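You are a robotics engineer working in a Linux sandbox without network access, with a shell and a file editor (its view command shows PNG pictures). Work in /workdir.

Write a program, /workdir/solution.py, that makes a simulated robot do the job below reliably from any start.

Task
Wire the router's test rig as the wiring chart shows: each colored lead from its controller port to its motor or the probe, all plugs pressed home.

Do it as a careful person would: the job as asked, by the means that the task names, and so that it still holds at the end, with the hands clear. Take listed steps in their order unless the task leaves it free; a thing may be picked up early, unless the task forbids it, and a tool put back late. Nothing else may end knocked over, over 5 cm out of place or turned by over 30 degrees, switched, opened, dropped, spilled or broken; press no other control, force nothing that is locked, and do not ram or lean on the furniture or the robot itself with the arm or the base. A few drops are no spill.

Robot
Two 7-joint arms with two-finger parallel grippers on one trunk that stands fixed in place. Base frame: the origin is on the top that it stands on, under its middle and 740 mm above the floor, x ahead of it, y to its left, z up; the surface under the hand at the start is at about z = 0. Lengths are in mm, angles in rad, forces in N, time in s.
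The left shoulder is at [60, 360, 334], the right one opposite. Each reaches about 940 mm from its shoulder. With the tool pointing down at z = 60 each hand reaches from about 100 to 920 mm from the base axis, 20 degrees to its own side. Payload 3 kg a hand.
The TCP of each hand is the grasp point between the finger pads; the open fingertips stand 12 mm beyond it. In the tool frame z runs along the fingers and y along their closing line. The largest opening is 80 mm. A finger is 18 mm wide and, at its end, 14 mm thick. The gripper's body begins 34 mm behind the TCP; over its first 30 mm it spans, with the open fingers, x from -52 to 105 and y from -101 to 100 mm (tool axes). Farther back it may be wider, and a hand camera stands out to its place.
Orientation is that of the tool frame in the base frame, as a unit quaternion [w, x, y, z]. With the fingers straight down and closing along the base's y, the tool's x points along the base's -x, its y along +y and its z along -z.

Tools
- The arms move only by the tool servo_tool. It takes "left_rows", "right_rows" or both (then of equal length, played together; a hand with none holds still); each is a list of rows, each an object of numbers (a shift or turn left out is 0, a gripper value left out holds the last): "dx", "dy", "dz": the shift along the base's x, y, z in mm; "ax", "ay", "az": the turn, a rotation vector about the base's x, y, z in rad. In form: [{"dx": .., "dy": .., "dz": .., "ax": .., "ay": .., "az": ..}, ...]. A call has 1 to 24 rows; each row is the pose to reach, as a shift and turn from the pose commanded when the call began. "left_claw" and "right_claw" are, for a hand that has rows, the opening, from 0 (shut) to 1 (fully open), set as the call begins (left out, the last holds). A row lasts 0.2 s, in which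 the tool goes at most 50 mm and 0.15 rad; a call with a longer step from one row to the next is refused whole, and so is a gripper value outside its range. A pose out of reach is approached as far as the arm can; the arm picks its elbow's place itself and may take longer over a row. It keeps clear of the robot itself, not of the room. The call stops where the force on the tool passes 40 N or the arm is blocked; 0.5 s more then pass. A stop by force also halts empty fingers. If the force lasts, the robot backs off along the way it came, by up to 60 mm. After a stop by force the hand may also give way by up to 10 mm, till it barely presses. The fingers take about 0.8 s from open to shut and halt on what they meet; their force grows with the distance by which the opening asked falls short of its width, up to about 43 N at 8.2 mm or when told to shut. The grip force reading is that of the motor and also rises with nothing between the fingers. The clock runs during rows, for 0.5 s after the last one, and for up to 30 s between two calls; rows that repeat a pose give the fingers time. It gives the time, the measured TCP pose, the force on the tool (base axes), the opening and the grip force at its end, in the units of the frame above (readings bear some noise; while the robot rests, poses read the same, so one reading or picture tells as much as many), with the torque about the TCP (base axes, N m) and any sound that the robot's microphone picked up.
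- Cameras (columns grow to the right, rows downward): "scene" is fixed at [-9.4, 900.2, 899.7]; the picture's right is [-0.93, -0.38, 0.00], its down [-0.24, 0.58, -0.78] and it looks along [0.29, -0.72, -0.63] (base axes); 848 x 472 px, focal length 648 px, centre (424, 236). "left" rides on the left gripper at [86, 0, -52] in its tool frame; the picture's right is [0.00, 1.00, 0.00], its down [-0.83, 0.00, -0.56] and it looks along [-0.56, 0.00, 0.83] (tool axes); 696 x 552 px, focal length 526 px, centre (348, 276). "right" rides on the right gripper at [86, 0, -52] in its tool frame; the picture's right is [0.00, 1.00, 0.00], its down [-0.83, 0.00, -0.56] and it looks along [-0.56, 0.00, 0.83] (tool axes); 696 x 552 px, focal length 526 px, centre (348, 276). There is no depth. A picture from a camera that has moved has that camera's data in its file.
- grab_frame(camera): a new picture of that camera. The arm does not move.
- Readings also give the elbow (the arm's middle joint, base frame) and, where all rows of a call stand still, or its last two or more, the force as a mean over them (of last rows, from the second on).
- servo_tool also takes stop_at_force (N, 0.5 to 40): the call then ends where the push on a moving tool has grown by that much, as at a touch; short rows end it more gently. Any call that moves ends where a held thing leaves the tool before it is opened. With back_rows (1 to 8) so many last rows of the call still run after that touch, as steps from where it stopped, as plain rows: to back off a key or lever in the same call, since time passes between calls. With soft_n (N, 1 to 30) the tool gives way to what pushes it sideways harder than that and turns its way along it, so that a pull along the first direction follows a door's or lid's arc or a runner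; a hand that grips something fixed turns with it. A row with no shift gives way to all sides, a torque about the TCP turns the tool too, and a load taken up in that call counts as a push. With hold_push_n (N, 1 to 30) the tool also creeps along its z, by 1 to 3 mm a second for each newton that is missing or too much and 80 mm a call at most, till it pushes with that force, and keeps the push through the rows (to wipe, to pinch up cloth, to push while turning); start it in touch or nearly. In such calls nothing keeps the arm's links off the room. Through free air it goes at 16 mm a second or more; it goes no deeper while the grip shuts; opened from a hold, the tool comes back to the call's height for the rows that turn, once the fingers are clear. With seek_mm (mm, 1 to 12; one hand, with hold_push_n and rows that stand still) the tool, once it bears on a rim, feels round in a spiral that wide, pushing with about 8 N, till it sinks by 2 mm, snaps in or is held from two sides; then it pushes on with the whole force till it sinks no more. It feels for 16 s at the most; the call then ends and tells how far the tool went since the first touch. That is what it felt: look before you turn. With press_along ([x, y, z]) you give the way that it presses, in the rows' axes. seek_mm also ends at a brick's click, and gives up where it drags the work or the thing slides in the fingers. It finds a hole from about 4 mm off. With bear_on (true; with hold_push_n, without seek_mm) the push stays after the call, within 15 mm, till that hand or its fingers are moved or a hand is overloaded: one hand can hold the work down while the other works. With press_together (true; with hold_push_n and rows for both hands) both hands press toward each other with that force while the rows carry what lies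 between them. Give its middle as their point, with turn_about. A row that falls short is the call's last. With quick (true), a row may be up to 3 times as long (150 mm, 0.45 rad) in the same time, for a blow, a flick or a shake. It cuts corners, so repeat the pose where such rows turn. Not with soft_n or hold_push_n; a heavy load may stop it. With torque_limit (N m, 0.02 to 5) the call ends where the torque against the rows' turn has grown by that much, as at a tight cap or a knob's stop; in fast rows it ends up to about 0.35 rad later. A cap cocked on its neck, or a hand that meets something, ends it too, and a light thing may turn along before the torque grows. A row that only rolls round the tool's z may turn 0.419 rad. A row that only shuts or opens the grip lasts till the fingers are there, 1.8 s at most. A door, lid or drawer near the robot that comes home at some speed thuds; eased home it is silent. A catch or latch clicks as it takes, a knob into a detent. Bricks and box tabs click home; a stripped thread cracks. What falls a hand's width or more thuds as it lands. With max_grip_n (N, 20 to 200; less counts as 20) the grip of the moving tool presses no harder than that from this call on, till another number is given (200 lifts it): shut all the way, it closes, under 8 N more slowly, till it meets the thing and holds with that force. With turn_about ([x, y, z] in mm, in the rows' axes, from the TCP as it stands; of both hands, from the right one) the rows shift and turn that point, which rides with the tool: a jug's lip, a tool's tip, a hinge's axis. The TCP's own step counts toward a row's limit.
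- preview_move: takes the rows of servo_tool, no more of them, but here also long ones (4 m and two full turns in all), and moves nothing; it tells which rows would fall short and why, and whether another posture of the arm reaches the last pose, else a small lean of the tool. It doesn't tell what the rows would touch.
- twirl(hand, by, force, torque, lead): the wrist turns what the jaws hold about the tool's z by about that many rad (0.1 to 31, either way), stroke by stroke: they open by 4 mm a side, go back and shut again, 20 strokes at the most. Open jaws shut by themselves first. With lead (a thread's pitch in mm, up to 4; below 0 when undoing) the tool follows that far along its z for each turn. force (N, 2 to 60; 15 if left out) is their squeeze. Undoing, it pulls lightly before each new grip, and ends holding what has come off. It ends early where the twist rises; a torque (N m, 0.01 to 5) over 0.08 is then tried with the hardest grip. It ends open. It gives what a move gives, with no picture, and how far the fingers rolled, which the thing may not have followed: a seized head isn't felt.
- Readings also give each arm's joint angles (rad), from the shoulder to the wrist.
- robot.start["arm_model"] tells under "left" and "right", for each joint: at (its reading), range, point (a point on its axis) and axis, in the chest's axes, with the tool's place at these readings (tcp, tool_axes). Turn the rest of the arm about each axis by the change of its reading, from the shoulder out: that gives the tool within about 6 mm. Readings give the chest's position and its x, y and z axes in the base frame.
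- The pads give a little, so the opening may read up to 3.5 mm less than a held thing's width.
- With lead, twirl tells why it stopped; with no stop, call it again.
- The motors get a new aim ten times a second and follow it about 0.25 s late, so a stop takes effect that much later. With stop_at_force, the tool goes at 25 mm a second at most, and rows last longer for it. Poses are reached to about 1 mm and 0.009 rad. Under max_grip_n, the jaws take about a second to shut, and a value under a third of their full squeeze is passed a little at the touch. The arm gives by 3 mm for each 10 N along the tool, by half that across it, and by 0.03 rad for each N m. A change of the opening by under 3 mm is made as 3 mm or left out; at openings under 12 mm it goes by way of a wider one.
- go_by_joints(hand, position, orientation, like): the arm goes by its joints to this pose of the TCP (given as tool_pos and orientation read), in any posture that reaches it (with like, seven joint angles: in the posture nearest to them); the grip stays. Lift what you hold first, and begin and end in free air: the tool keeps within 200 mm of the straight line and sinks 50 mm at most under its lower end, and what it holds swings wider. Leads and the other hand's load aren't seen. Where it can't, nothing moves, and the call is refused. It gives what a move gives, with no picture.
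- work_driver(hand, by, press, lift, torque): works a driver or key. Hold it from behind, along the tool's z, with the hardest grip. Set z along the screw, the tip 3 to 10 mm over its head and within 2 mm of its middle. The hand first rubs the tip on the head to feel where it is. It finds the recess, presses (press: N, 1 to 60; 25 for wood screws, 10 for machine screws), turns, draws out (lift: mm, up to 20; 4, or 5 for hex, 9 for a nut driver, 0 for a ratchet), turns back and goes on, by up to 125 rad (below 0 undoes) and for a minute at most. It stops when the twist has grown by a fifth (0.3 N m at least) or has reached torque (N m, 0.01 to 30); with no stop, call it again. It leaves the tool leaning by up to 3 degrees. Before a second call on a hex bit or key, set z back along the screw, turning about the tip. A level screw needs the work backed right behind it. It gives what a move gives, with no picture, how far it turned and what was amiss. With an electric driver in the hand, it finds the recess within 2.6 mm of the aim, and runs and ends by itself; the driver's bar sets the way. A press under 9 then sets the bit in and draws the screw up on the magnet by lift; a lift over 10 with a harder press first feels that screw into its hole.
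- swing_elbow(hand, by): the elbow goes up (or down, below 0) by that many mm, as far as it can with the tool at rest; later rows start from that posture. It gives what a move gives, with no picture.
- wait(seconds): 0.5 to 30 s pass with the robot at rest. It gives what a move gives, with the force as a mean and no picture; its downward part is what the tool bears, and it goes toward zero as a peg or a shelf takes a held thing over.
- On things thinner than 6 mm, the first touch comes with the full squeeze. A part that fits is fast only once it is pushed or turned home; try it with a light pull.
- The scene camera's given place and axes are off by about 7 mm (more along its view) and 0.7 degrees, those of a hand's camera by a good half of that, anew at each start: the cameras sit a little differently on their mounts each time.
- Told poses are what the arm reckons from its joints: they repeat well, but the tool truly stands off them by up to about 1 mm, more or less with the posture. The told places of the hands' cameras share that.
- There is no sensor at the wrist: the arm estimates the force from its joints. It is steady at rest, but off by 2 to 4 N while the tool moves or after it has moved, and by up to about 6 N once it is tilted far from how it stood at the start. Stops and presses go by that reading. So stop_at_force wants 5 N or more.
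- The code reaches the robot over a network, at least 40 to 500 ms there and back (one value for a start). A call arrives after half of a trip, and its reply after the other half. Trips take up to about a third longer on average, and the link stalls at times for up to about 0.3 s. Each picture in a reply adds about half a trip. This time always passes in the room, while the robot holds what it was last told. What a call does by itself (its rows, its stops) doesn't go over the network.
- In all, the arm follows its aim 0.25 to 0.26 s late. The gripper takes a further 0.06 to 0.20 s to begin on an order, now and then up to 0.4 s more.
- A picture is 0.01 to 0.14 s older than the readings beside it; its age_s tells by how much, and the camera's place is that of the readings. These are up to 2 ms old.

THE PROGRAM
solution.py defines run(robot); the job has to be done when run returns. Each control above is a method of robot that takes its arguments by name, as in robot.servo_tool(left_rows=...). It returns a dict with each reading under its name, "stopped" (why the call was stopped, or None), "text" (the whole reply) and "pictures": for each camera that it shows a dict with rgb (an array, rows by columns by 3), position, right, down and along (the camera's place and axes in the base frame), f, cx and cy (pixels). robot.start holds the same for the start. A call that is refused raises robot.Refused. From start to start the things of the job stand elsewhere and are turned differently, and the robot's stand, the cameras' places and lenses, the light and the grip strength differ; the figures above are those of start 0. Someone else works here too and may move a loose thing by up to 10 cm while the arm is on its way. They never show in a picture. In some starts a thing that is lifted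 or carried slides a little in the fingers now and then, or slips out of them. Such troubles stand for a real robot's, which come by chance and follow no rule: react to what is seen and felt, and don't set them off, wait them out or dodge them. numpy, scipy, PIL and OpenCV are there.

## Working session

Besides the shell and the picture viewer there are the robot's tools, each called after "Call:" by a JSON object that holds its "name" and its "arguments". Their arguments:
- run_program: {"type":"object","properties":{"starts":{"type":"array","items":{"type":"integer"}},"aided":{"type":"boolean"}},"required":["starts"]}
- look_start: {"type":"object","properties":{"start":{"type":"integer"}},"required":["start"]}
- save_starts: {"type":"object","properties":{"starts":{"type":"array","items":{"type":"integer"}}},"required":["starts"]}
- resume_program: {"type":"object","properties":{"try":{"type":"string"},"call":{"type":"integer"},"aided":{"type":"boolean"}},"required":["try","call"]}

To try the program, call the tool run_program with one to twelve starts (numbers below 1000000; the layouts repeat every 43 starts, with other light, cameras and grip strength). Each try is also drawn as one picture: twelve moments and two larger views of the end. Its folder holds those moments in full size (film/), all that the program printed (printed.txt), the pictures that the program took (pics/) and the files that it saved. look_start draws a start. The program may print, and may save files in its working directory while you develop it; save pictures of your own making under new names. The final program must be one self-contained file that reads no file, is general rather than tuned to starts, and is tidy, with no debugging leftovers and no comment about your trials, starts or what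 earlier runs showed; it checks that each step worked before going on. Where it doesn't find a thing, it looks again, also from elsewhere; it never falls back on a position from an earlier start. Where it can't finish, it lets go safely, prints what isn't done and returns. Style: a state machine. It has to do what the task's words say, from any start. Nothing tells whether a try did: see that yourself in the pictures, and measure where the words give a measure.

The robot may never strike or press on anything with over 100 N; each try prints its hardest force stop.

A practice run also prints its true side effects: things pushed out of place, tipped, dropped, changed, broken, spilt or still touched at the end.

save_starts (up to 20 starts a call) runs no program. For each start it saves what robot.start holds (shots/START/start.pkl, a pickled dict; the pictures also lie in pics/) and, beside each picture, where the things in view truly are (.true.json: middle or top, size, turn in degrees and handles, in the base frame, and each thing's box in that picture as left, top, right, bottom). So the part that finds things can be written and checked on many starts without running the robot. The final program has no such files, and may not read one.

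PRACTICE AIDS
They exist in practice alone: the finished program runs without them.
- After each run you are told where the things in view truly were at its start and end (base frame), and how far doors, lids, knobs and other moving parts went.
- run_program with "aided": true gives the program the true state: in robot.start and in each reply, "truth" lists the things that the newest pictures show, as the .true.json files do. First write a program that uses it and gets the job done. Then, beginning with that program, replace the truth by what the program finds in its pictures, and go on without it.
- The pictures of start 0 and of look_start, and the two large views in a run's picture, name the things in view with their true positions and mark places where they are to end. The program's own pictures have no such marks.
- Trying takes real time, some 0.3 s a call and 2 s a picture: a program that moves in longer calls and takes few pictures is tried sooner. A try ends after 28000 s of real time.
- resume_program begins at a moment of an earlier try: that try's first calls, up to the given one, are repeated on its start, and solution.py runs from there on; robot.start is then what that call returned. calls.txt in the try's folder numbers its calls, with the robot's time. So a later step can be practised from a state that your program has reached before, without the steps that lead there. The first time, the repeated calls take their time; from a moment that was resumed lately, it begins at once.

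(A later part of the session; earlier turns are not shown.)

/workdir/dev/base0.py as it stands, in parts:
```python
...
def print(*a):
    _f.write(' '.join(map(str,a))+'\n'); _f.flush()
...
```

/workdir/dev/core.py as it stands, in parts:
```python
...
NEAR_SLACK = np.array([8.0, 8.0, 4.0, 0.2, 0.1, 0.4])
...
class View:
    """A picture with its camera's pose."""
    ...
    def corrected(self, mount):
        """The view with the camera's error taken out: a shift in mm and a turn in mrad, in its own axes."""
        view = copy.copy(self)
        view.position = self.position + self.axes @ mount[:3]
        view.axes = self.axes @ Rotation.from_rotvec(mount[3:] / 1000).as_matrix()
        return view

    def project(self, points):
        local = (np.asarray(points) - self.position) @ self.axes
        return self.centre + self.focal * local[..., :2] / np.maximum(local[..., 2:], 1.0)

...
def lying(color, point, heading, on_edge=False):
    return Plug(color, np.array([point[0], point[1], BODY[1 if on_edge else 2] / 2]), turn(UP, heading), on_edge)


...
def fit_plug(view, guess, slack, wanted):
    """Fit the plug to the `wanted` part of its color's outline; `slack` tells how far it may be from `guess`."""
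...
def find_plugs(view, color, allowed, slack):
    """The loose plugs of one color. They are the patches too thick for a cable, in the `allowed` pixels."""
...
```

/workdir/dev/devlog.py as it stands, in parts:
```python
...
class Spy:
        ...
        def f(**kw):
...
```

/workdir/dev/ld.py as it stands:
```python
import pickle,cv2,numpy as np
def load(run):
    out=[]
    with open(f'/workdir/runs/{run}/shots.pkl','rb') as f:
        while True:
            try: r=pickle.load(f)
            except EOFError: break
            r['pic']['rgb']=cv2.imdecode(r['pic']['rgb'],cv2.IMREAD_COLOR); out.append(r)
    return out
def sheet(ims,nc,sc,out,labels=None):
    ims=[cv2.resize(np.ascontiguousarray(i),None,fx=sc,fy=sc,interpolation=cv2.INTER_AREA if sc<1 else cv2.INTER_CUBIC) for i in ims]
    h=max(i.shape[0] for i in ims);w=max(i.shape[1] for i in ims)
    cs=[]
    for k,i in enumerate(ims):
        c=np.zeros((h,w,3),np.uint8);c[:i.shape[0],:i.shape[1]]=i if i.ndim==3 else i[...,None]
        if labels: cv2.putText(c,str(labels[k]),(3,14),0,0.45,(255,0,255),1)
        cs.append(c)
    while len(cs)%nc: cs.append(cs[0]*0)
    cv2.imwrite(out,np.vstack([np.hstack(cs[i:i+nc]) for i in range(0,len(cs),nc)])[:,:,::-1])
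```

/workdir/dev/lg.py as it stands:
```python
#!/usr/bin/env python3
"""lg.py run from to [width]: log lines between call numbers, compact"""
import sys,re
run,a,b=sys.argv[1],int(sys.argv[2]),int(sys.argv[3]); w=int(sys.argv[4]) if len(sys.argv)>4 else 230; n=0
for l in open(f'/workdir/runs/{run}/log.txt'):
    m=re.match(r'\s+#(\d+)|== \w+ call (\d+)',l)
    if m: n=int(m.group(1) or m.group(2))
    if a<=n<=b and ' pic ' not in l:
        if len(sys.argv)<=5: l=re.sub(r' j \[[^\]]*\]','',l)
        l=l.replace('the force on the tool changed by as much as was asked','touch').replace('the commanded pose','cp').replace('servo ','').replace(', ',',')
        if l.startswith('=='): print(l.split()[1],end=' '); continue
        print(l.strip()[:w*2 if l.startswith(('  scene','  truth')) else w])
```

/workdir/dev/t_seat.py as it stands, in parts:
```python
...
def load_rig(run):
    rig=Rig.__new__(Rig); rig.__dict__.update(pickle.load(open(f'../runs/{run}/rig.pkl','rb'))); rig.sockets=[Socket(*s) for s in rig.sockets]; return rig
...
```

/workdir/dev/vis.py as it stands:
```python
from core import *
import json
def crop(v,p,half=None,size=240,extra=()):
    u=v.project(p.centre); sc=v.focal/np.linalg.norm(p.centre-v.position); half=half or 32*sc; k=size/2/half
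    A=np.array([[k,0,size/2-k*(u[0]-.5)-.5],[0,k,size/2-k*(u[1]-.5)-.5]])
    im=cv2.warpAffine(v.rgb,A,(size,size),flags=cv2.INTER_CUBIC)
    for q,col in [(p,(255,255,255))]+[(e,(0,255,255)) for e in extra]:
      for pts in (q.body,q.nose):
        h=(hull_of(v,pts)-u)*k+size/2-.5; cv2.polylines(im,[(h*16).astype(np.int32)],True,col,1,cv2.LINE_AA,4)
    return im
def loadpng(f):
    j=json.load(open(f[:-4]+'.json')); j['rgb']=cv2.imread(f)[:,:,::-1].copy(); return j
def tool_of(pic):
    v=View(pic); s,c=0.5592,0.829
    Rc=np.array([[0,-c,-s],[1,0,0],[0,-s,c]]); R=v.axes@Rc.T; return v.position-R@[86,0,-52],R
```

View /workdir/dev/g2.png

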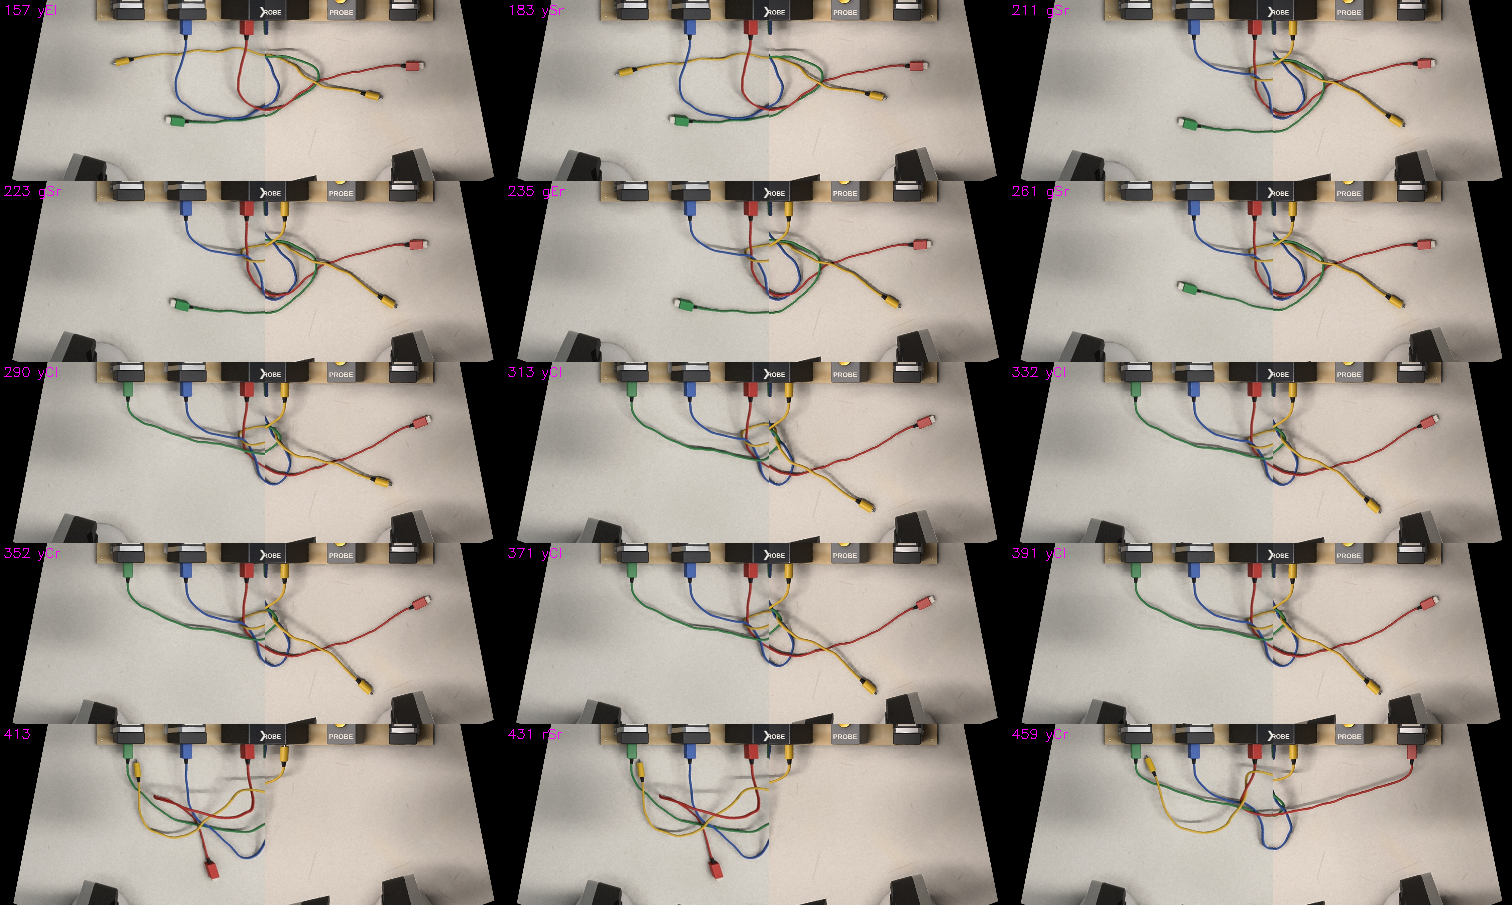

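View /workdir/dev/g.png

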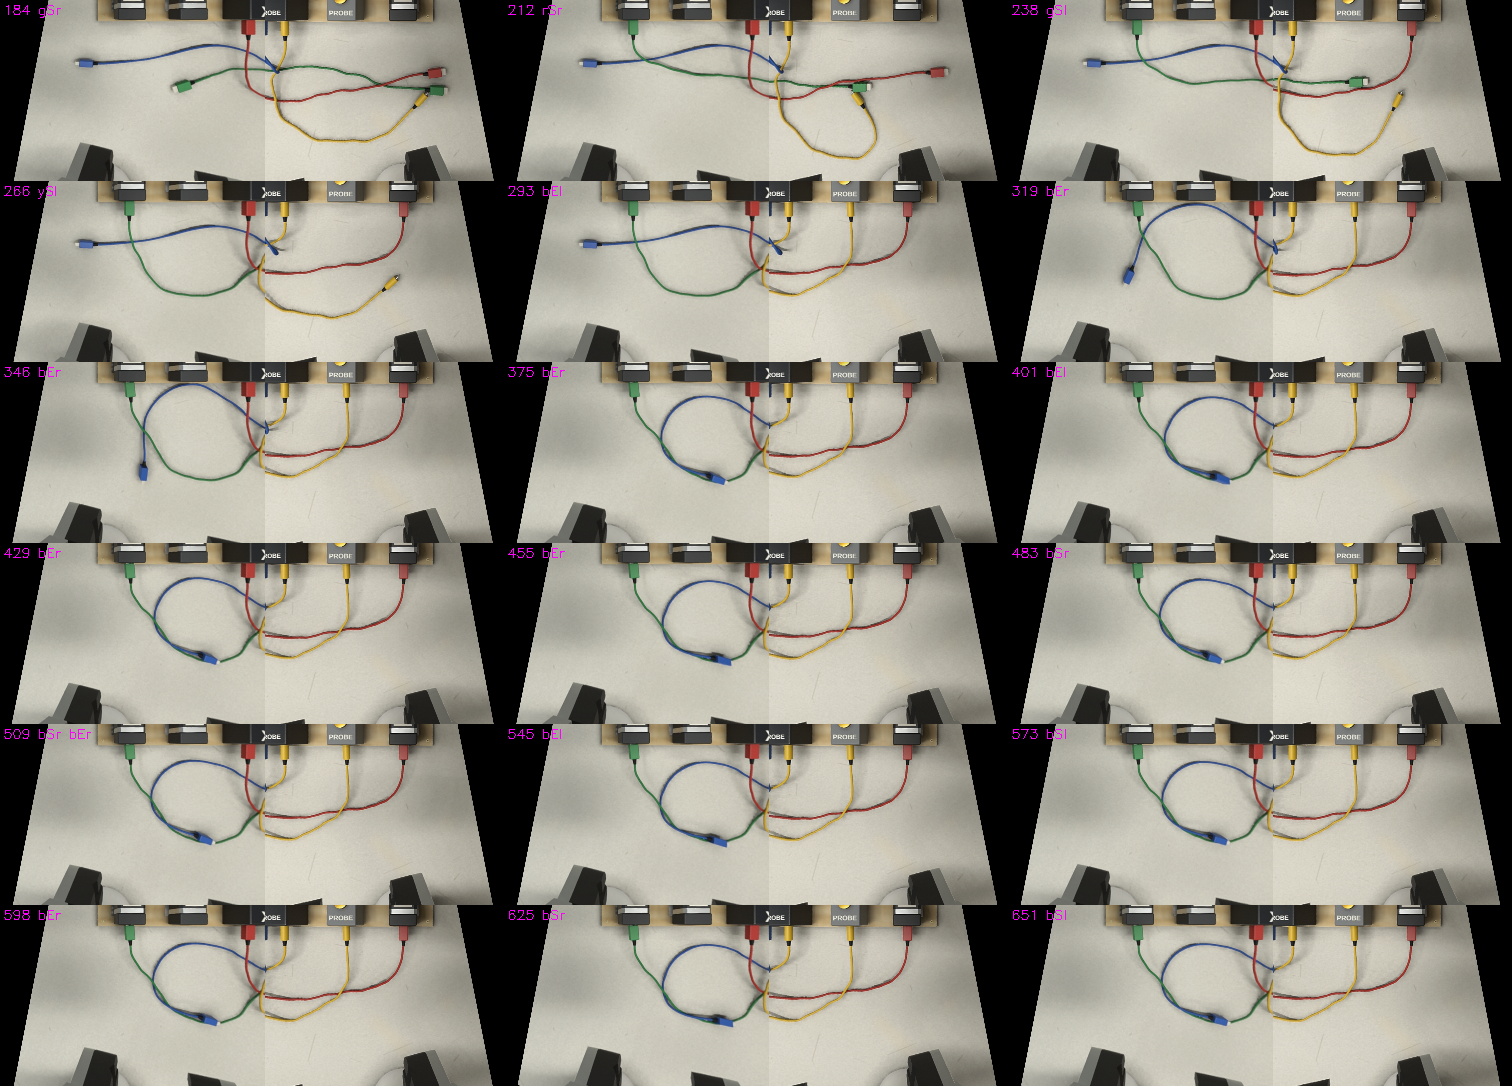

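```bash
cd /workdir/dev; grep -E "^  (scene|truth|grasp)|== (SURVEY)" ../runs/029_start62/log.txt | sed -n '44,75p' | cut -c1-250; python3 t_plan.py 5 029_start62:290
```

```text
  grasp SIDES right g(225.5,170.6,7.5 h78 p-0.00 r0.00 s0.82) [224.84 167.71  16.  ] lean 0.20 cost 35 -> the Y motor 
  grasp SIDES right g(225.5,170.6,7.5 h78 p-0.00 r0.00 s0.82) [224.84 167.71  16.  ] lean 0.20 cost 35 -> the Y motor g(227,168,8 h76 t90) g(458,-5,47 h1 t89)
== SURVEY call 230
  scene g(225,170 h79 s0.8) r(370,-389 h-87 s0.7) y(233,-321 h-124 s0.7)  filled 00111110
  truth g(227,168,8 h76 t90) g(458,-5,47 h1 t89) y(458,-108,46 h-1 t89) y(235,-322,8 h58 t90) r(458,48,46 h1 t90) r(371,-390,8 h-87 t90) b(458,180,46 h1 t90) b(457,-57,47 h2 t89)
  grasp ENDS right g(225.7,170.5,7.5 h79 p-0.00 r0.00 s0.79) [232.97 169.05  22.61] lean 0.28 cost 35 -> the Y motor 
  grasp ENDS right g(226.8,168.6,7.5 h76 p-0.00 r0.00 s0.95) [234.09 166.8   22.61] lean 0.28 cost 35 -> the Y motor g(227,168,8 h76 t90) g(458,-5,47 h1 t89)
== SURVEY call 254
  scene r(370,-389 h-87 s0.8) g(264,171 h76 s0.8) y(234,-321 h-124 s0.7)  filled 00111110
  truth g(265,169,8 h74 t90) g(458,-5,46 h1 t89) y(458,-108,46 h-1 t89) y(235,-322,8 h58 t90) r(458,48,46 h1 t90) r(371,-390,8 h-87 t90) b(458,180,46 h1 t90) b(457,-57,47 h2 t89)
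  grasp SIDES right g(264.4,171.7,7.5 h76 p-0.00 r0.00 s0.81) [263.67 168.84  16.  ] lean -0.20 cost 15 -> the Y motor 
  grasp SIDES right g(265.3,169.0,7.5 h74 p-0.00 r0.00 s0.94) [264.45 166.12  16.  ] lean -0.20 cost 15 -> the Y motor g(265,169,8 h74 t90) g(458,-5,46 h1 t89)
== SURVEY call 284
  scene r(377,-399 h-70 s0.9) y(235,-308 h-107 s0.8)  filled 00111111
  truth g(458,305,46 h0 t90) g(458,-5,46 h2 t89) y(458,-108,46 h-1 t90) y(237,-308,8 h72 t90) r(458,48,46 h1 t90) r(378,-399,8 h-69 t90) b(458,180,46 h1 t90) b(457,-57,46 h2 t89)
  grasp CABLE left y(235.5,-308.1,6.6 h-107 p-0.01 r0.05 s0.84) [ 249.6  -257.98   13.5 ] lean 0.00 cost 66 -> the probe 
  grasp CABLE left y(235.5,-308.1,6.6 h-107 p-0.01 r0.05 s0.84) [ 255.57 -258.5    13.5 ] lean 0.00 cost 65 -> the probe y(458,-108,46 h-1 t90) y(237,-308,8 h72 t90)
== SURVEY call 306
  scene r(377,-399 h-69 s0.9) y(178,-261 h-119 s0.8)  filled 00111111
  truth g(458,305,46 h0 t90) g(458,-5,46 h2 t89) y(458,-108,46 h-1 t90) y(180,-260,8 h59 t90) r(458,48,46 h1 t90) r(378,-399,8 h-68 t90) b(458,180,46 h1 t90) b(457,-55,46 h-2 t89)
  grasp CABLE left y(178.8,-261.1,6.9 h-119 p-0.05 r-0.04 s0.84) [ 287.58 -126.08   13.5 ] lean 0.00 cost 74 -> the probe 
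  grasp CABLE left y(178.8,-261.1,6.9 h-119 p-0.05 r-0.04 s0.84) [ 281.11 -110.67   13.5 ] lean 0.00 cost 77 -> the probe y(458,-108,46 h-1 t90) y(180,-260,8 h59 t90)
== SURVEY call 326
  scene r(377,-398 h-64 s0.9) y(179,-268 h-134 s0.7)  filled 00111111
  truth g(458,305,46 h0 t90) g(458,-5,46 h2 t89) y(458,-107,46 h-1 t90) y(181,-268,8 h47 t90) r(458,48,46 h1 t90) r(378,-398,8 h-64 t90) b(458,180,46 h1 t90) b(457,-55,46 h-2 t90)
  grasp CABLE left y(179.3,-268.2,7.0 h-134 p-0.00 r0.00 s0.72) [ 297.6  -159.33   13.5 ] lean 0.00 cost 76 -> the probe 
  grasp CABLE left y(179.3,-268.2,7.0 h-134 p-0.00 r0.00 s0.72) [ 293.64 -137.84   13.5 ] lean 0.00 cost 79 -> the probe y(458,-107,46 h-1 t90) y(181,-268,8 h47 t90)
== SURVEY call 345
  scene r(377,-398 h-64 s0.9) y(179,-268 h-134 s0.8)  filled 00111111
  truth g(458,305,46 h0 t90) g(458,-5,46 h2 t89) y(458,-107,46 h-1 t90) y(181,-268,8 h47 t90) r(458,48,46 h0 t90) r(378,-398,8 h-64 t90) b(458,180,46 h1 t90) b(457,-55,46 h-2 t90)
  grasp CABLE right y(179.8,-268.6,7.0 h-134 p0.01 r0.03 s0.76) [ 307.14 -146.79   13.5 ] lean 0.00 cost 91 -> the probe 
  grasp CABLE right y(179.8,-268.6,7.0 h-134 p0.01 r0.03 s0.76) [ 298.84 -139.45   13.5 ] lean 0.00 cost 84 -> the probe y(458,-107,46 h-1 t90) y(181,-268,8 h47 t90)
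029_start62 290 [] 00111111
   yellow [ 236. -308.]   PROBE  CABLE  back left [ 250. -258.] 66 -> [ 220. -168.] 21 1.7s
   yellow [ 236. -308.]   PROBE  ENDS   right [ 246. -311.] 69 -> [ 325. -383.] 26 3.0s
   yellow [ 236. -308.]   PROBE  CABLE  back left [ 312. -132.] 73 -> [316. -72.] 29 3.3s
   yellow [ 236. -308.]   PROBE  CABLE   right [ 326. -109.] 78 -> [316. -49.] 43 3.7s
   yellow [ 236. -308.]   PROBE  CABLE  back right [ 326. -109.] 81 -> [316. -49.] 43 3.7s
```

```bash
cd /workdir/dev; awk '/== SURVEY call 2[89]/{f=1} f' ../runs/029_start1/log.txt | grep -E "^  (scene|grasp)|== (SURVEY)" | grep -v "grasp.*motor $" | sed 's/filled.*//; s/-> the Z motor//; s/b(458,-5[0-9],4[0-9][^)]*)//' | paste -sd' ' | sed 's/== SURVEY call/\n/g' | cut -c1-260 | head -24
```

```text
 288   scene b(372,395 h87 s0.9 EDGE)     grasp ENDS left b(371.4,397.4,9.8 h87 p-0.00 r0.00 s0.92 EDGE) [378.75 397.07  27.53] lean -0.55 cost 38  b(372,396,10 h107 t90) b(457,-57,47 h2 t87) 
 312   scene b(297,314 h157 s0.8 EDGE)     grasp ENDS right b(297.2,316.3,11.0 h157 p-0.00 r0.00 s0.95 EDGE) [291.02 301.98  21.41] lean 0.82 cost 44  b(299,316,12 h-113 t83) b(457,-57,47 h2 t87) 
 339   scene b(261,261 h177 s0.8 EDGE)     grasp ENDS right b(261.3,264.3,11.3 h177 p-0.00 r0.00 s0.96 EDGE) [260.83 256.95  28.95] lean -0.55 cost 77  b(263,263,12 h-94 t83) b(457,-57,47 h2 t88) 
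 369   scene b(244,107 h-107 s0.6 EDGE)     grasp ENDS right b(247.4,102.4,10.1 h-110 p-0.00 r0.00 s0.96 EDGE) [240.55 104.87  27.8 ] lean -0.55 cost 85  b(248,103,11 h-2 t86) b(457,-57,47 h1 t88) 
 394   scene b(246,99 h-107 s0.7 EDGE)     grasp ENDS left b(247.0,101.2,13.7 h-111 p-0.00 r0.00 s0.89 EDGE) [261.51  95.47  24.12] lean 0.82 cost 108  b(248,103,13 h69 t90) b(457,-57,47 h1 t88) 
 421   scene b(248,115 h-108 s0.8 EDGE)     grasp ENDS right b(251.1,110.8,9.8 h-111 p-0.00 r0.00 s0.89 EDGE) [244.32 113.47  27.53] lean -0.55 cost 147  b(251,112,11 h-20 t86) b(457,-57,47 h1 t88) 
 448   scene b(244,86 h-105 s0.8 EDGE)     grasp ENDS right b(245.1,90.2,13.6 h-105 p-0.00 r0.00 s0.89 EDGE) [260.16  86.19  24.08] lean 0.82 cost 168  b(247,91,13 h76 t90) b(457,-57,47 h1 t89) 
 475   scene b(249,124 h-109 s0.9 EDGE)     grasp SIDES right b(251.6,120.2,10.7 h-111 p-0.00 r0.00 s0.94 EDGE) [252.68 123.    19.23] lean 0.20 cost 71  b(253,120,11 h-20 t86) b(457,-57,47 h1 t89) 
 502   scene b(249,132 h-110 s0.7)     grasp SIDES right b(249.4,132.7,7.5 h-110 p-0.00 r0.00 s0.65) [250.41 135.49  19.5 ] lean 0.20 cost 35  b(253,123,11 h-21 t86) b(457,-57,46 h1 t89)   grasp ENDS right b(252.3,121.9,10.5 h-113 p-0.00 r0.00 s0.90 EDGE) [245
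 538   scene b(241,108 h-106 s0.6 EDGE)     grasp ENDS left b(246.3,99.0,14.0 h-107 p-0.00 r0.00 s0.91 EDGE) [261.28  94.48  24.45] lean 0.82 cost 202  b(247,101,14 h73 t90) b(457,-56,46 h0 t89) 
 565   scene b(248,111 h-106 s0.8 EDGE)     grasp SIDES left b(250.5,105.0,9.8 h-108 p-0.00 r0.00 s0.97 EDGE) [251.41 107.83  21.85] lean -0.20 cost 104  b(252,107,11 h-17 t86) b(457,-56,46 h0 t89) 
 592   scene b(249,115 h-106 s0.8 EDGE)     grasp ENDS right b(252.0,110.4,9.8 h-108 p-0.00 r0.00 s0.88 EDGE) [244.98 112.59  27.53] lean -0.55 cost 254  b(252,111,11 h-17 t86) b(457,-56,46 h0 t89) 
 618   scene b(245,82 h-102 s0.8 EDGE)     grasp SIDES right b(246.7,85.6,13.4 h-102 p-0.01 r0.00 s0.90 EDGE) [247.35  88.6   21.87] lean 0.21 cost 80  b(248,87,14 h79 t90) b(457,-56,46 h0 t89) 
 644   scene b(250,103 h-107 s0.7 EDGE)     grasp SIDES left b(251.2,104.5,9.8 h-107 p-0.00 r0.00 s0.96 EDGE) [252.04 107.42  21.85] lean -0.20 cost 132  b(252,107,11 h-16 t86) b(457,-56,46 h0 t89) 
 670   scene b(250,101 h-104 s0.8 EDGE)     grasp SIDES right b(250.3,104.3,9.8 h-105 p-0.00 r0.00 s0.93 EDGE) [251.05 107.23  21.85] lean 0.20 cost 158  b(251,104,11 h-15 t86) b(457,-56,46 h0 t90) 
 695   scene b(250,99 h-104 s0.8 EDGE)     grasp ENDS left b(251.3,100.9,10.0 h-105 p-0.00 r0.00 s0.96 EDGE) [266.36  96.82  20.44] lean 0.82 cost 260  b(251,103,11 h-14 t86) b(457,-56,46 h0 t90) 
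 721   scene b(248,110 h-105 s0.7 EDGE)     grasp SIDES left b(250.2,104.1,9.8 h-107 p-0.00 r0.00 s0.97 EDGE) [251.11 106.98  21.85] lean -0.20 cost 160  b(252,106,11 h-16 t86) b(457,-56,46 h0 t90) 
 748   scene b(250,107 h-106 s0.8 EDGE)     grasp ENDS left b(251.7,108.3,10.1 h-107 p-0.00 r0.00 s0.96 EDGE) [259.36 106.02  27.23] lean 0.28 cost 173  b(252,110,11 h-16 t86) b(457,-56,46 h0 t90) 
 773   scene b(250,110 h-105 s0.8 EDGE)     grasp ENDS right b(250.9,112.0,10.2 h-107 p-0.00 r0.00 s0.92 EDGE) [243.93 114.15  27.93] lean -0.55 cost 315  b(252,113,11 h-16 t86) b(457,-56,46 h0 t90) 
 800   scene b(244,82 h-102 s0.8 EDGE)     grasp ENDS right b(246.6,86.9,13.2 h-102 p-0.00 r0.00 s0.90 EDGE) [261.85  83.79  23.66] lean 0.82 cost 279  b(248,88,14 h80 t90) b(457,-56,46 h0 t90) 
 827   scene b(250,118 h-107 s0.7 EDGE)     grasp CABLE right b(250.2,118.7,9.3 h-107 p0.00 r-0.04 s0.74 EDGE) [367.92 235.    13.5 ] lean 0.00 cost 140  b(253,115,11 h-18 t87) b(457,-56,46 h0 t90) 
 853   scene b(251,74 h117 s0.2 cov)     grasp CABLE left b(251.8,74.8,6.5 h117 p0.04 r-0.00 s0.16 cov) [287.57  32.5   13.5 ] lean 0.00 cost 64  b(255,70,8 h-62 t90) b(457,-58,46 h4 t90)   grasp SIDES left b(254.1,70.5,7.5 h118 p-0.00 r0.00 s0.93) [255.5   67
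 892   scene  
```

```bash
cd /workdir/dev; python3 lg.py 029_start62 312 346 150 | grep -v -E "scene|truth" | head -40; python3 lg.py 029_start62 462 492 150 | grep -v -E "truth" | head -30; cat > t_near.py <<'EOF'
"""t_near.py RUN from to [tag] [scale]"""
from ld import *
import sys
R=[r for r in load(sys.argv[1]) if int(sys.argv[2])<=r['n']<=int(sys.argv[3]) and r['tag']==(sys.argv[4] if len(sys.argv)>4 else 'INSPECT')]
sheet([np.asarray(r['pic']['rgb']) for r in R],4,float(sys.argv[5]) if len(sys.argv)>5 else .5,'g.png',[str(r['n']) for r in R])
EOF
python3 t_near.py 029_start1 290 620
```

```text
#312 t=534.5 r n=11 [414.5,-374.8,379.9] F [1.1,-0.7,-1.1] w 31.4
PLAN #315 t=538.4 l n=6 [399.8,620.0,399.9] F [1.0,0.0,0.2] w 21.6
#315 t=538.4 r n=6 [400.1,-619.7,400.4] F [0.4,0.2,-1.5] w 31.4
grasp CABLE left y(178.8,-261.1,6.9 h-119 p-0.05 r-0.04 s0.84) [ 287.58 -126.08   13.5 ] lean 0.00 cost 74 -> the probe
INSPECT #319 t=545.6 l n=20 [363.9,-126.1,172.2] F [1.5,1.1,0.2] w 21.6
#320 t=547.5 l n=6 [287.8,-125.7,85.1] F [-0.3,0.9,0.2] w 21.6
grasp CABLE left y(178.8,-261.1,6.9 h-119 p-0.05 r-0.04 s0.84) [ 281.11 -110.67   13.5 ] lean 0.00 cost 77 -> the probe y(458,-108,46 h-1 t90) y(180,-
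GRASP #322 t=549.0 l n=1 [281.5,-110.1,84.9] F [0.5,0.7,0.8] w 21.6
#323 t=552.0 l n=12 [281.4,-110.8,29.2] F [0.4,0.2,0.4] w 21.6 {'stop_at_force': 12}
#324 t=553.9 l n=6 [280.9,-110.2,13.9] F [1.2,0.7,0.7] w 21.6 {'stop_at_force': 6}
#325 t=555.4 l n=1 [281.0,-110.4,13.9] F [1.3,0.5,0.5] w 0.0
FAILED in GRASP
RELEASE #326 t=556.6 l n=1 [281.0,-110.4,13.9] F [1.4,0.5,0.6] w 22.1
SURVEY #327 t=558.1 l n=4 [281.2,-110.0,79.7] F [-0.4,1.8,0.0] w 22.1
#329 t=562.9 l n=20 [414.6,374.9,379.5] F [1.6,0.8,0.5] w 22.1
#331 t=565.9 r n=11 [415.3,-374.5,380.4] F [0.8,-0.9,-1.3] w 31.4
PLAN #334 t=569.6 l n=6 [399.4,620.0,399.9] F [1.6,0.6,0.4] w 22.1
#334 t=569.6 r n=6 [399.9,-620.0,400.6] F [0.3,-0.2,-0.8] w 31.4
grasp CABLE left y(179.3,-268.2,7.0 h-134 p-0.00 r0.00 s0.72) [ 297.6  -159.33   13.5 ] lean 0.00 cost 76 -> the probe
INSPECT #338 t=575.9 l n=20 [352.7,-158.9,155.8] F [0.9,1.1,0.5] w 22.1
#339 t=577.1 l n=3 [296.9,-159.5,85.1] F [1.9,0.9,1.2] w 22.1
grasp CABLE left y(179.3,-268.2,7.0 h-134 p-0.00 r0.00 s0.72) [ 293.64 -137.84   13.5 ] lean 0.00 cost 79 -> the probe y(458,-107,46 h-1 t90) y(181,-2
GRASP #341 t=578.7 l n=1 [293.7,-138.2,84.7] F [1.3,0.5,0.7] w 22.1
#342 t=581.8 l n=12 [293.9,-138.4,29.4] F [-0.1,0.5,-0.5] w 22.1 {'stop_at_force': 12}
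#343 t=583.8 l n=6 [293.1,-137.7,12.9] F [1.3,0.7,0.1] w 22.1 {'stop_at_force': 6}
#344 t=585.1 l n=1 [293.1,-137.7,12.9] F [1.3,0.7,0.2] w 0.0
FAILED in GRASP
RELEASE #345 t=586.1 l n=1 [293.0,-137.7,12.9] F [1.2,0.7,0.1] w 22.1
SURVEY #346 t=587.6 l n=4 [293.0,-137.3,80.5] F [1.4,0.5,-0.9] w 22.1
INSPECT #465 t=802.4 r n=20 [381.3,151.5,209.9] F [0.3,0.8,-2.2] w 22.2
#466 t=804.2 r n=6 [340.0,233.3,84.8] F [0.5,0.4,-0.5] w 22.2
grasp CABLE right y(424.6,262.9,6.5 h23 p0.07 r-0.05 s0.81) [342.38 243.75  13.5 ] lean 0.00 cost 82 -> the probe y(458,-108,46 h0 t91) y(422,263,14 h
GRASP #468 t=806.1 r n=1 [342.2,243.6,84.6] F [0.8,0.1,-0.2] w 22.2
#469 t=809.2 r n=12 [342.5,243.4,29.4] F [1.0,-1.1,-0.4] w 22.2 {'stop_at_force': 12}
#470 t=811.0 r n=6 [342.6,244.1,13.5] F [1.5,-0.2,-1.8] w 22.2 {'stop_at_force': 6}
#471 t=812.3 r n=1 [342.6,244.1,13.2] F [1.1,-0.4,-1.7] w 0.0
FAILED in GRASP
RELEASE #472 t=813.3 r n=1 [342.6,244.1,13.2] F [1.1,-0.4,-1.7] w 22.1
SURVEY #473 t=814.8 r n=4 [342.0,244.1,80.4] F [0.5,0.2,-0.6] w 22.1
#475 t=819.6 r n=20 [414.9,-375.0,380.3] F [1.0,-0.3,-1.4] w 22.1
#477 t=822.6 l n=11 [414.6,374.6,379.5] F [1.1,0.8,1.2] w 21.9
scene y(424,262 h23 s0.8)  filled 10111111
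PLAN #480 t=826.4 l n=6 [399.4,620.1,399.6] F [1.0,0.7,0.2] w 21.9
#480 t=826.4 r n=6 [399.1,-620.6,400.7] F [1.1,1.2,-2.0] w 22.1
cpu 12.0
grasp CABLE right y(424.6,262.8,6.6 h23 p0.04 r-0.05 s0.79) [314.22 223.97  13.5 ] lean 0.00 cost 88 -> the probe
INSPECT #484 t=843.5 r n=20 [381.3,143.3,210.4] F [-0.8,-1.5,-1.3] w 22.1
#485 t=845.4 r n=6 [314.0,224.2,85.2] F [0.7,-0.7,-1.6] w 22.1
grasp CABLE right y(424.6,262.8,6.6 h23 p0.04 r-0.05 s0.79) [314.44 230.19  13.5 ] lean 0.00 cost 83 -> the probe y(458,-108,46 h0 t91) y(422,263,14 h
GRASP #487 t=847.0 r n=1 [313.9,230.5,85.4] F [1.1,-0.9,-1.2] w 22.1
#488 t=850.0 r n=12 [314.5,230.3,30.2] F [0.2,0.2,-1.3] w 22.1 {'stop_at_force': 12}
#489 t=852.3 r n=8 [313.6,230.0,13.2] F [0.1,-0.5,-0.9] w 22.1 {'stop_at_force': 6}
#490 t=853.3 r n=1 [313.6,230.0,13.2] F [0.1,-0.5,-1.0] w 0.0
FAILED in GRASP
RELEASE #491 t=854.5 r n=1 [313.6,230.0,13.1] F [0.1,-0.5,-1.0] w 22.1
SURVEY #492 t=856.0 r n=4 [314.3,229.8,79.4] F [0.6,-0.2,0.1] w 22.1
```

View /workdir/dev/g.png

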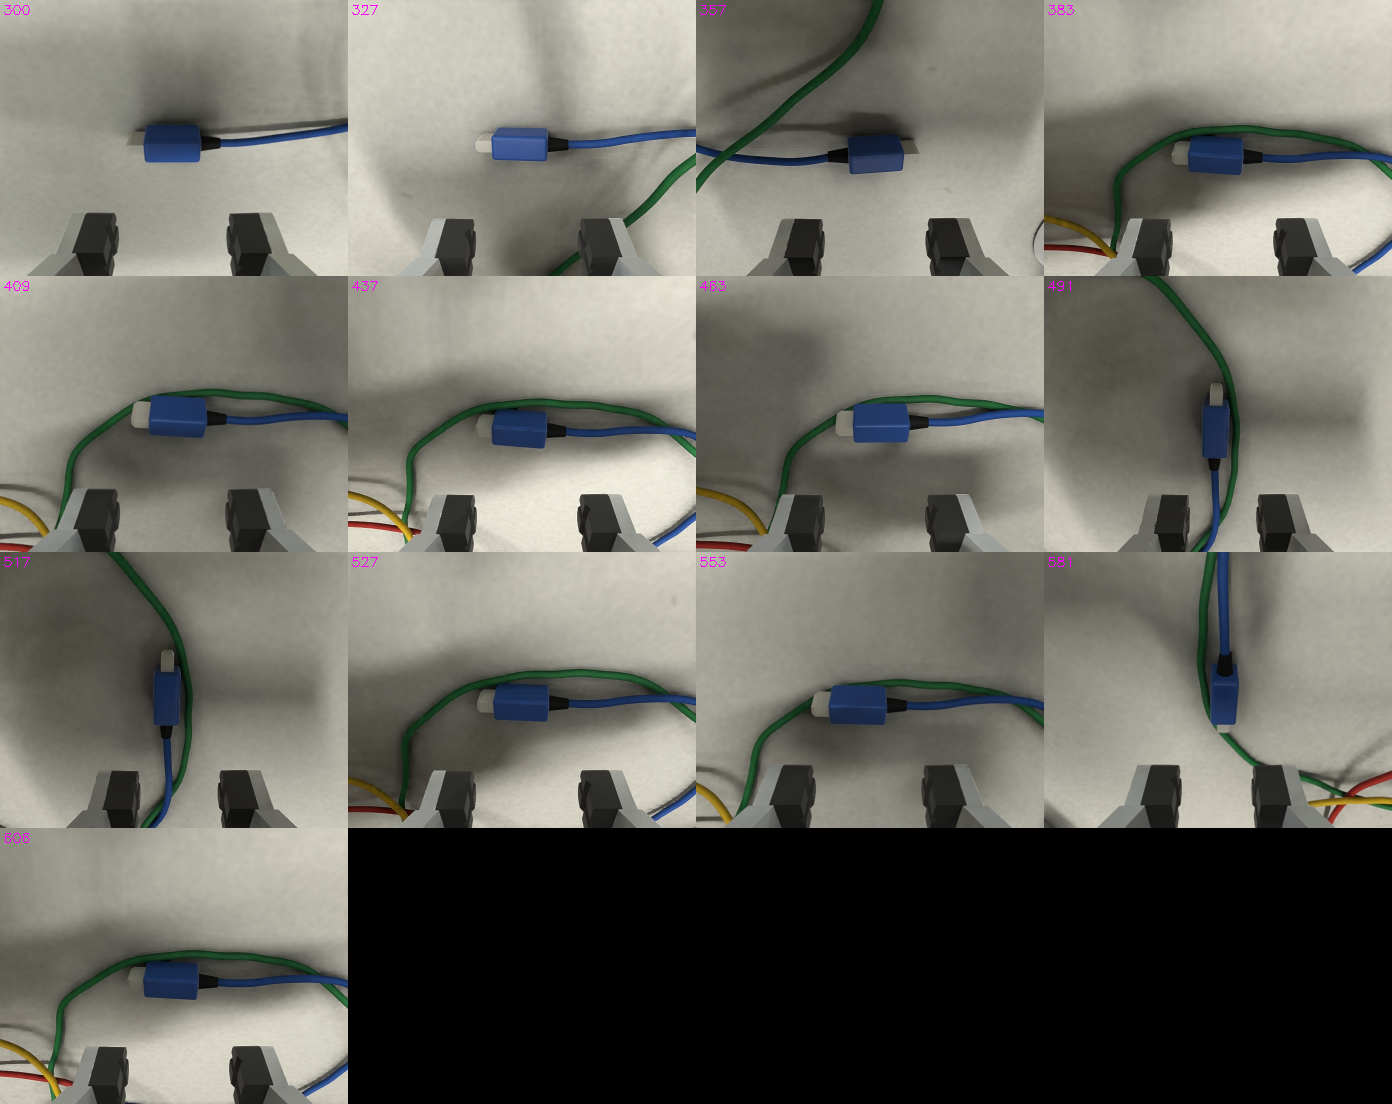

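```bash
cd /workdir/dev; cat > t5.py <<'EOF'
from t_seat import *
run='029_start1'; rig=load_rig(run); ims=[];labs=[]
for r in load(run):
    if r['tag']=='INSPECT' and r['n'] in range(290,830):
        T=[t for t in r['truth'] if t['name']=='blue plug' and t['centre'][0]<440]
        v=View(r['pic']).corrected(rig.mounts[r['cam']]); t=T[0]
        out=[]
        p=find_plugs(v,'blue',np.ones_like(v.any_color),NEAR_SLACK); p=min(p,key=lambda q:np.linalg.norm(q.centre-t['centre']))
        for e in (False,True):
            g=lying('blue',p.centre,p.heading,e); f=fit_plug(v,g,NEAR_SLACK,partial(is_bulky,v,g)); out.append('z%.1f r%.2f s%.2f'%(f.centre[2],np.arctan2(f.axes[2,1],f.axes[2,2]),f.score))
        print(r['n'],{k:x for k,x in t.items() if k in('centre','size','yaw','tilt','axes')},out)
        u=v.project(p.centre).astype(int); ims.append(v.rgb[max(0,u[1]-110):u[1]+110,u[0]-130:u[0]+130].copy()); labs.append(str(r['n']))
print(T[0])
sheet(ims,6,1,'g.png',labs)
EOF
python3 t5.py
```

```text
300 {'centre': [372.0, 396.0, 10.0], 'size': [20.0, 15.0, 54.0], 'yaw': 17.0, 'tilt': 90} ['z9.2 r0.29 s0.92', 'z9.3 r-0.02 s0.96']
327 {'centre': [299.0, 316.0, 12.0], 'size': [20.0, 15.0, 54.0], 'yaw': 157.0, 'tilt': 83} ['z10.7 r0.28 s0.58', 'z11.0 r-0.02 s0.95']
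357 {'centre': [263.0, 263.0, 12.0], 'size': [20.0, 15.0, 54.0], 'yaw': 176.0, 'tilt': 83} ['z9.7 r0.14 s0.80', 'z11.3 r0.03 s0.96']
383 {'centre': [248.0, 103.0, 11.0], 'size': [20.0, 15.0, 54.0], 'yaw': -92.0, 'tilt': 86} ['z9.6 r-0.18 s0.89', 'z10.1 r-0.04 s0.96']
409 {'centre': [248.0, 103.0, 13.0], 'size': [20.0, 15.0, 54.0], 'yaw': -21.0, 'tilt': 90} ['z13.7 r-0.22 s0.89', 'z12.8 r-0.57 s0.96']
437 {'centre': [251.0, 112.0, 11.0], 'size': [20.0, 15.0, 54.0], 'yaw': -110.0, 'tilt': 86} ['z10.4 r0.31 s0.91', 'z10.2 r-0.02 s0.96']
463 {'centre': [247.0, 91.0, 13.0], 'size': [20.0, 15.0, 54.0], 'yaw': -14.0, 'tilt': 90} ['z13.6 r-0.16 s0.89', 'z12.9 r-0.49 s0.96']
491 {'centre': [253.0, 120.0, 11.0], 'size': [20.0, 15.0, 54.0], 'yaw': -110.0, 'tilt': 86} ['z8.7 r-0.06 s0.37', 'z10.7 r0.00 s0.93']
517 {'centre': [253.0, 123.0, 11.0], 'size': [20.0, 15.0, 54.0], 'yaw': -111.0, 'tilt': 86} ['z8.2 r0.05 s0.56', 'z10.4 r-0.01 s0.92']
527 {'centre': [253.0, 123.0, 11.0], 'size': [20.0, 15.0, 54.0], 'yaw': -111.0, 'tilt': 86} ['z10.6 r0.29 s0.90', 'z10.5 r-0.02 s0.96']
553 {'centre': [247.0, 101.0, 14.0], 'size': [20.0, 15.0, 54.0], 'yaw': -17.0, 'tilt': 90} ['z14.0 r-0.05 s0.91', 'z13.2 r-0.38 s0.96']
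581 {'centre': [252.0, 107.0, 11.0], 'size': [20.0, 15.0, 54.0], 'yaw': -107.0, 'tilt': 86} ['z1.5 r0.13 s0.46', 'z9.5 r-0.00 s0.97']
606 {'centre': [252.0, 111.0, 11.0], 'size': [20.0, 15.0, 54.0], 'yaw': -107.0, 'tilt': 86} ['z9.6 r-0.21 s0.89', 'z10.1 r-0.02 s0.96']
633 {'centre': [248.0, 87.0, 14.0], 'size': [20.0, 15.0, 54.0], 'yaw': -11.0, 'tilt': 90} ['z11.0 r-0.06 s0.68', 'z16.9 r-0.10 s0.35']
659 {'centre': [252.0, 107.0, 11.0], 'size': [20.0, 15.0, 54.0], 'yaw': -106.0, 'tilt': 86} ['z2.7 r-0.07 s0.45', 'z9.8 r-0.00 s0.96']
684 {'centre': [251.0, 104.0, 11.0], 'size': [20.0, 15.0, 54.0], 'yaw': -105.0, 'tilt': 86} ['z7.0 r-0.07 s0.40', 'z9.6 r-0.00 s0.94']
710 {'centre': [251.0, 103.0, 11.0], 'size': [20.0, 15.0, 54.0], 'yaw': -104.0, 'tilt': 86} ['z7.1 r0.42 s0.46', 'z10.0 r-0.02 s0.96']
737 {'centre': [252.0, 106.0, 11.0], 'size': [20.0, 15.0, 54.0], 'yaw': -106.0, 'tilt': 86} ['z0.2 r0.10 s0.45', 'z9.2 r-0.00 s0.97']
762 {'centre': [252.0, 110.0, 11.0], 'size': [20.0, 15.0, 54.0], 'yaw': -106.0, 'tilt': 86} ['z10.3 r0.35 s0.66', 'z10.1 r-0.02 s0.96']
788 {'centre': [252.0, 113.0, 11.0], 'size': [20.0, 15.0, 54.0], 'yaw': -106.0, 'tilt': 86} ['z10.3 r0.31 s0.92', 'z10.0 r-0.02 s0.96']
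815 {'centre': [248.0, 88.0, 14.0], 'size': [20.0, 15.0, 54.0], 'yaw': -10.0, 'tilt': 90} ['z13.2 r-0.00 s0.91', 'z12.7 r-0.33 s0.96']
{'name': 'blue plug', 'centre': [248.0, 88.0, 14.0], 'size': [20.0, 15.0, 54.0], 'yaw': -10.0, 'tilt': 90, 'foot_top_z': [2.0, 26.0]}
```

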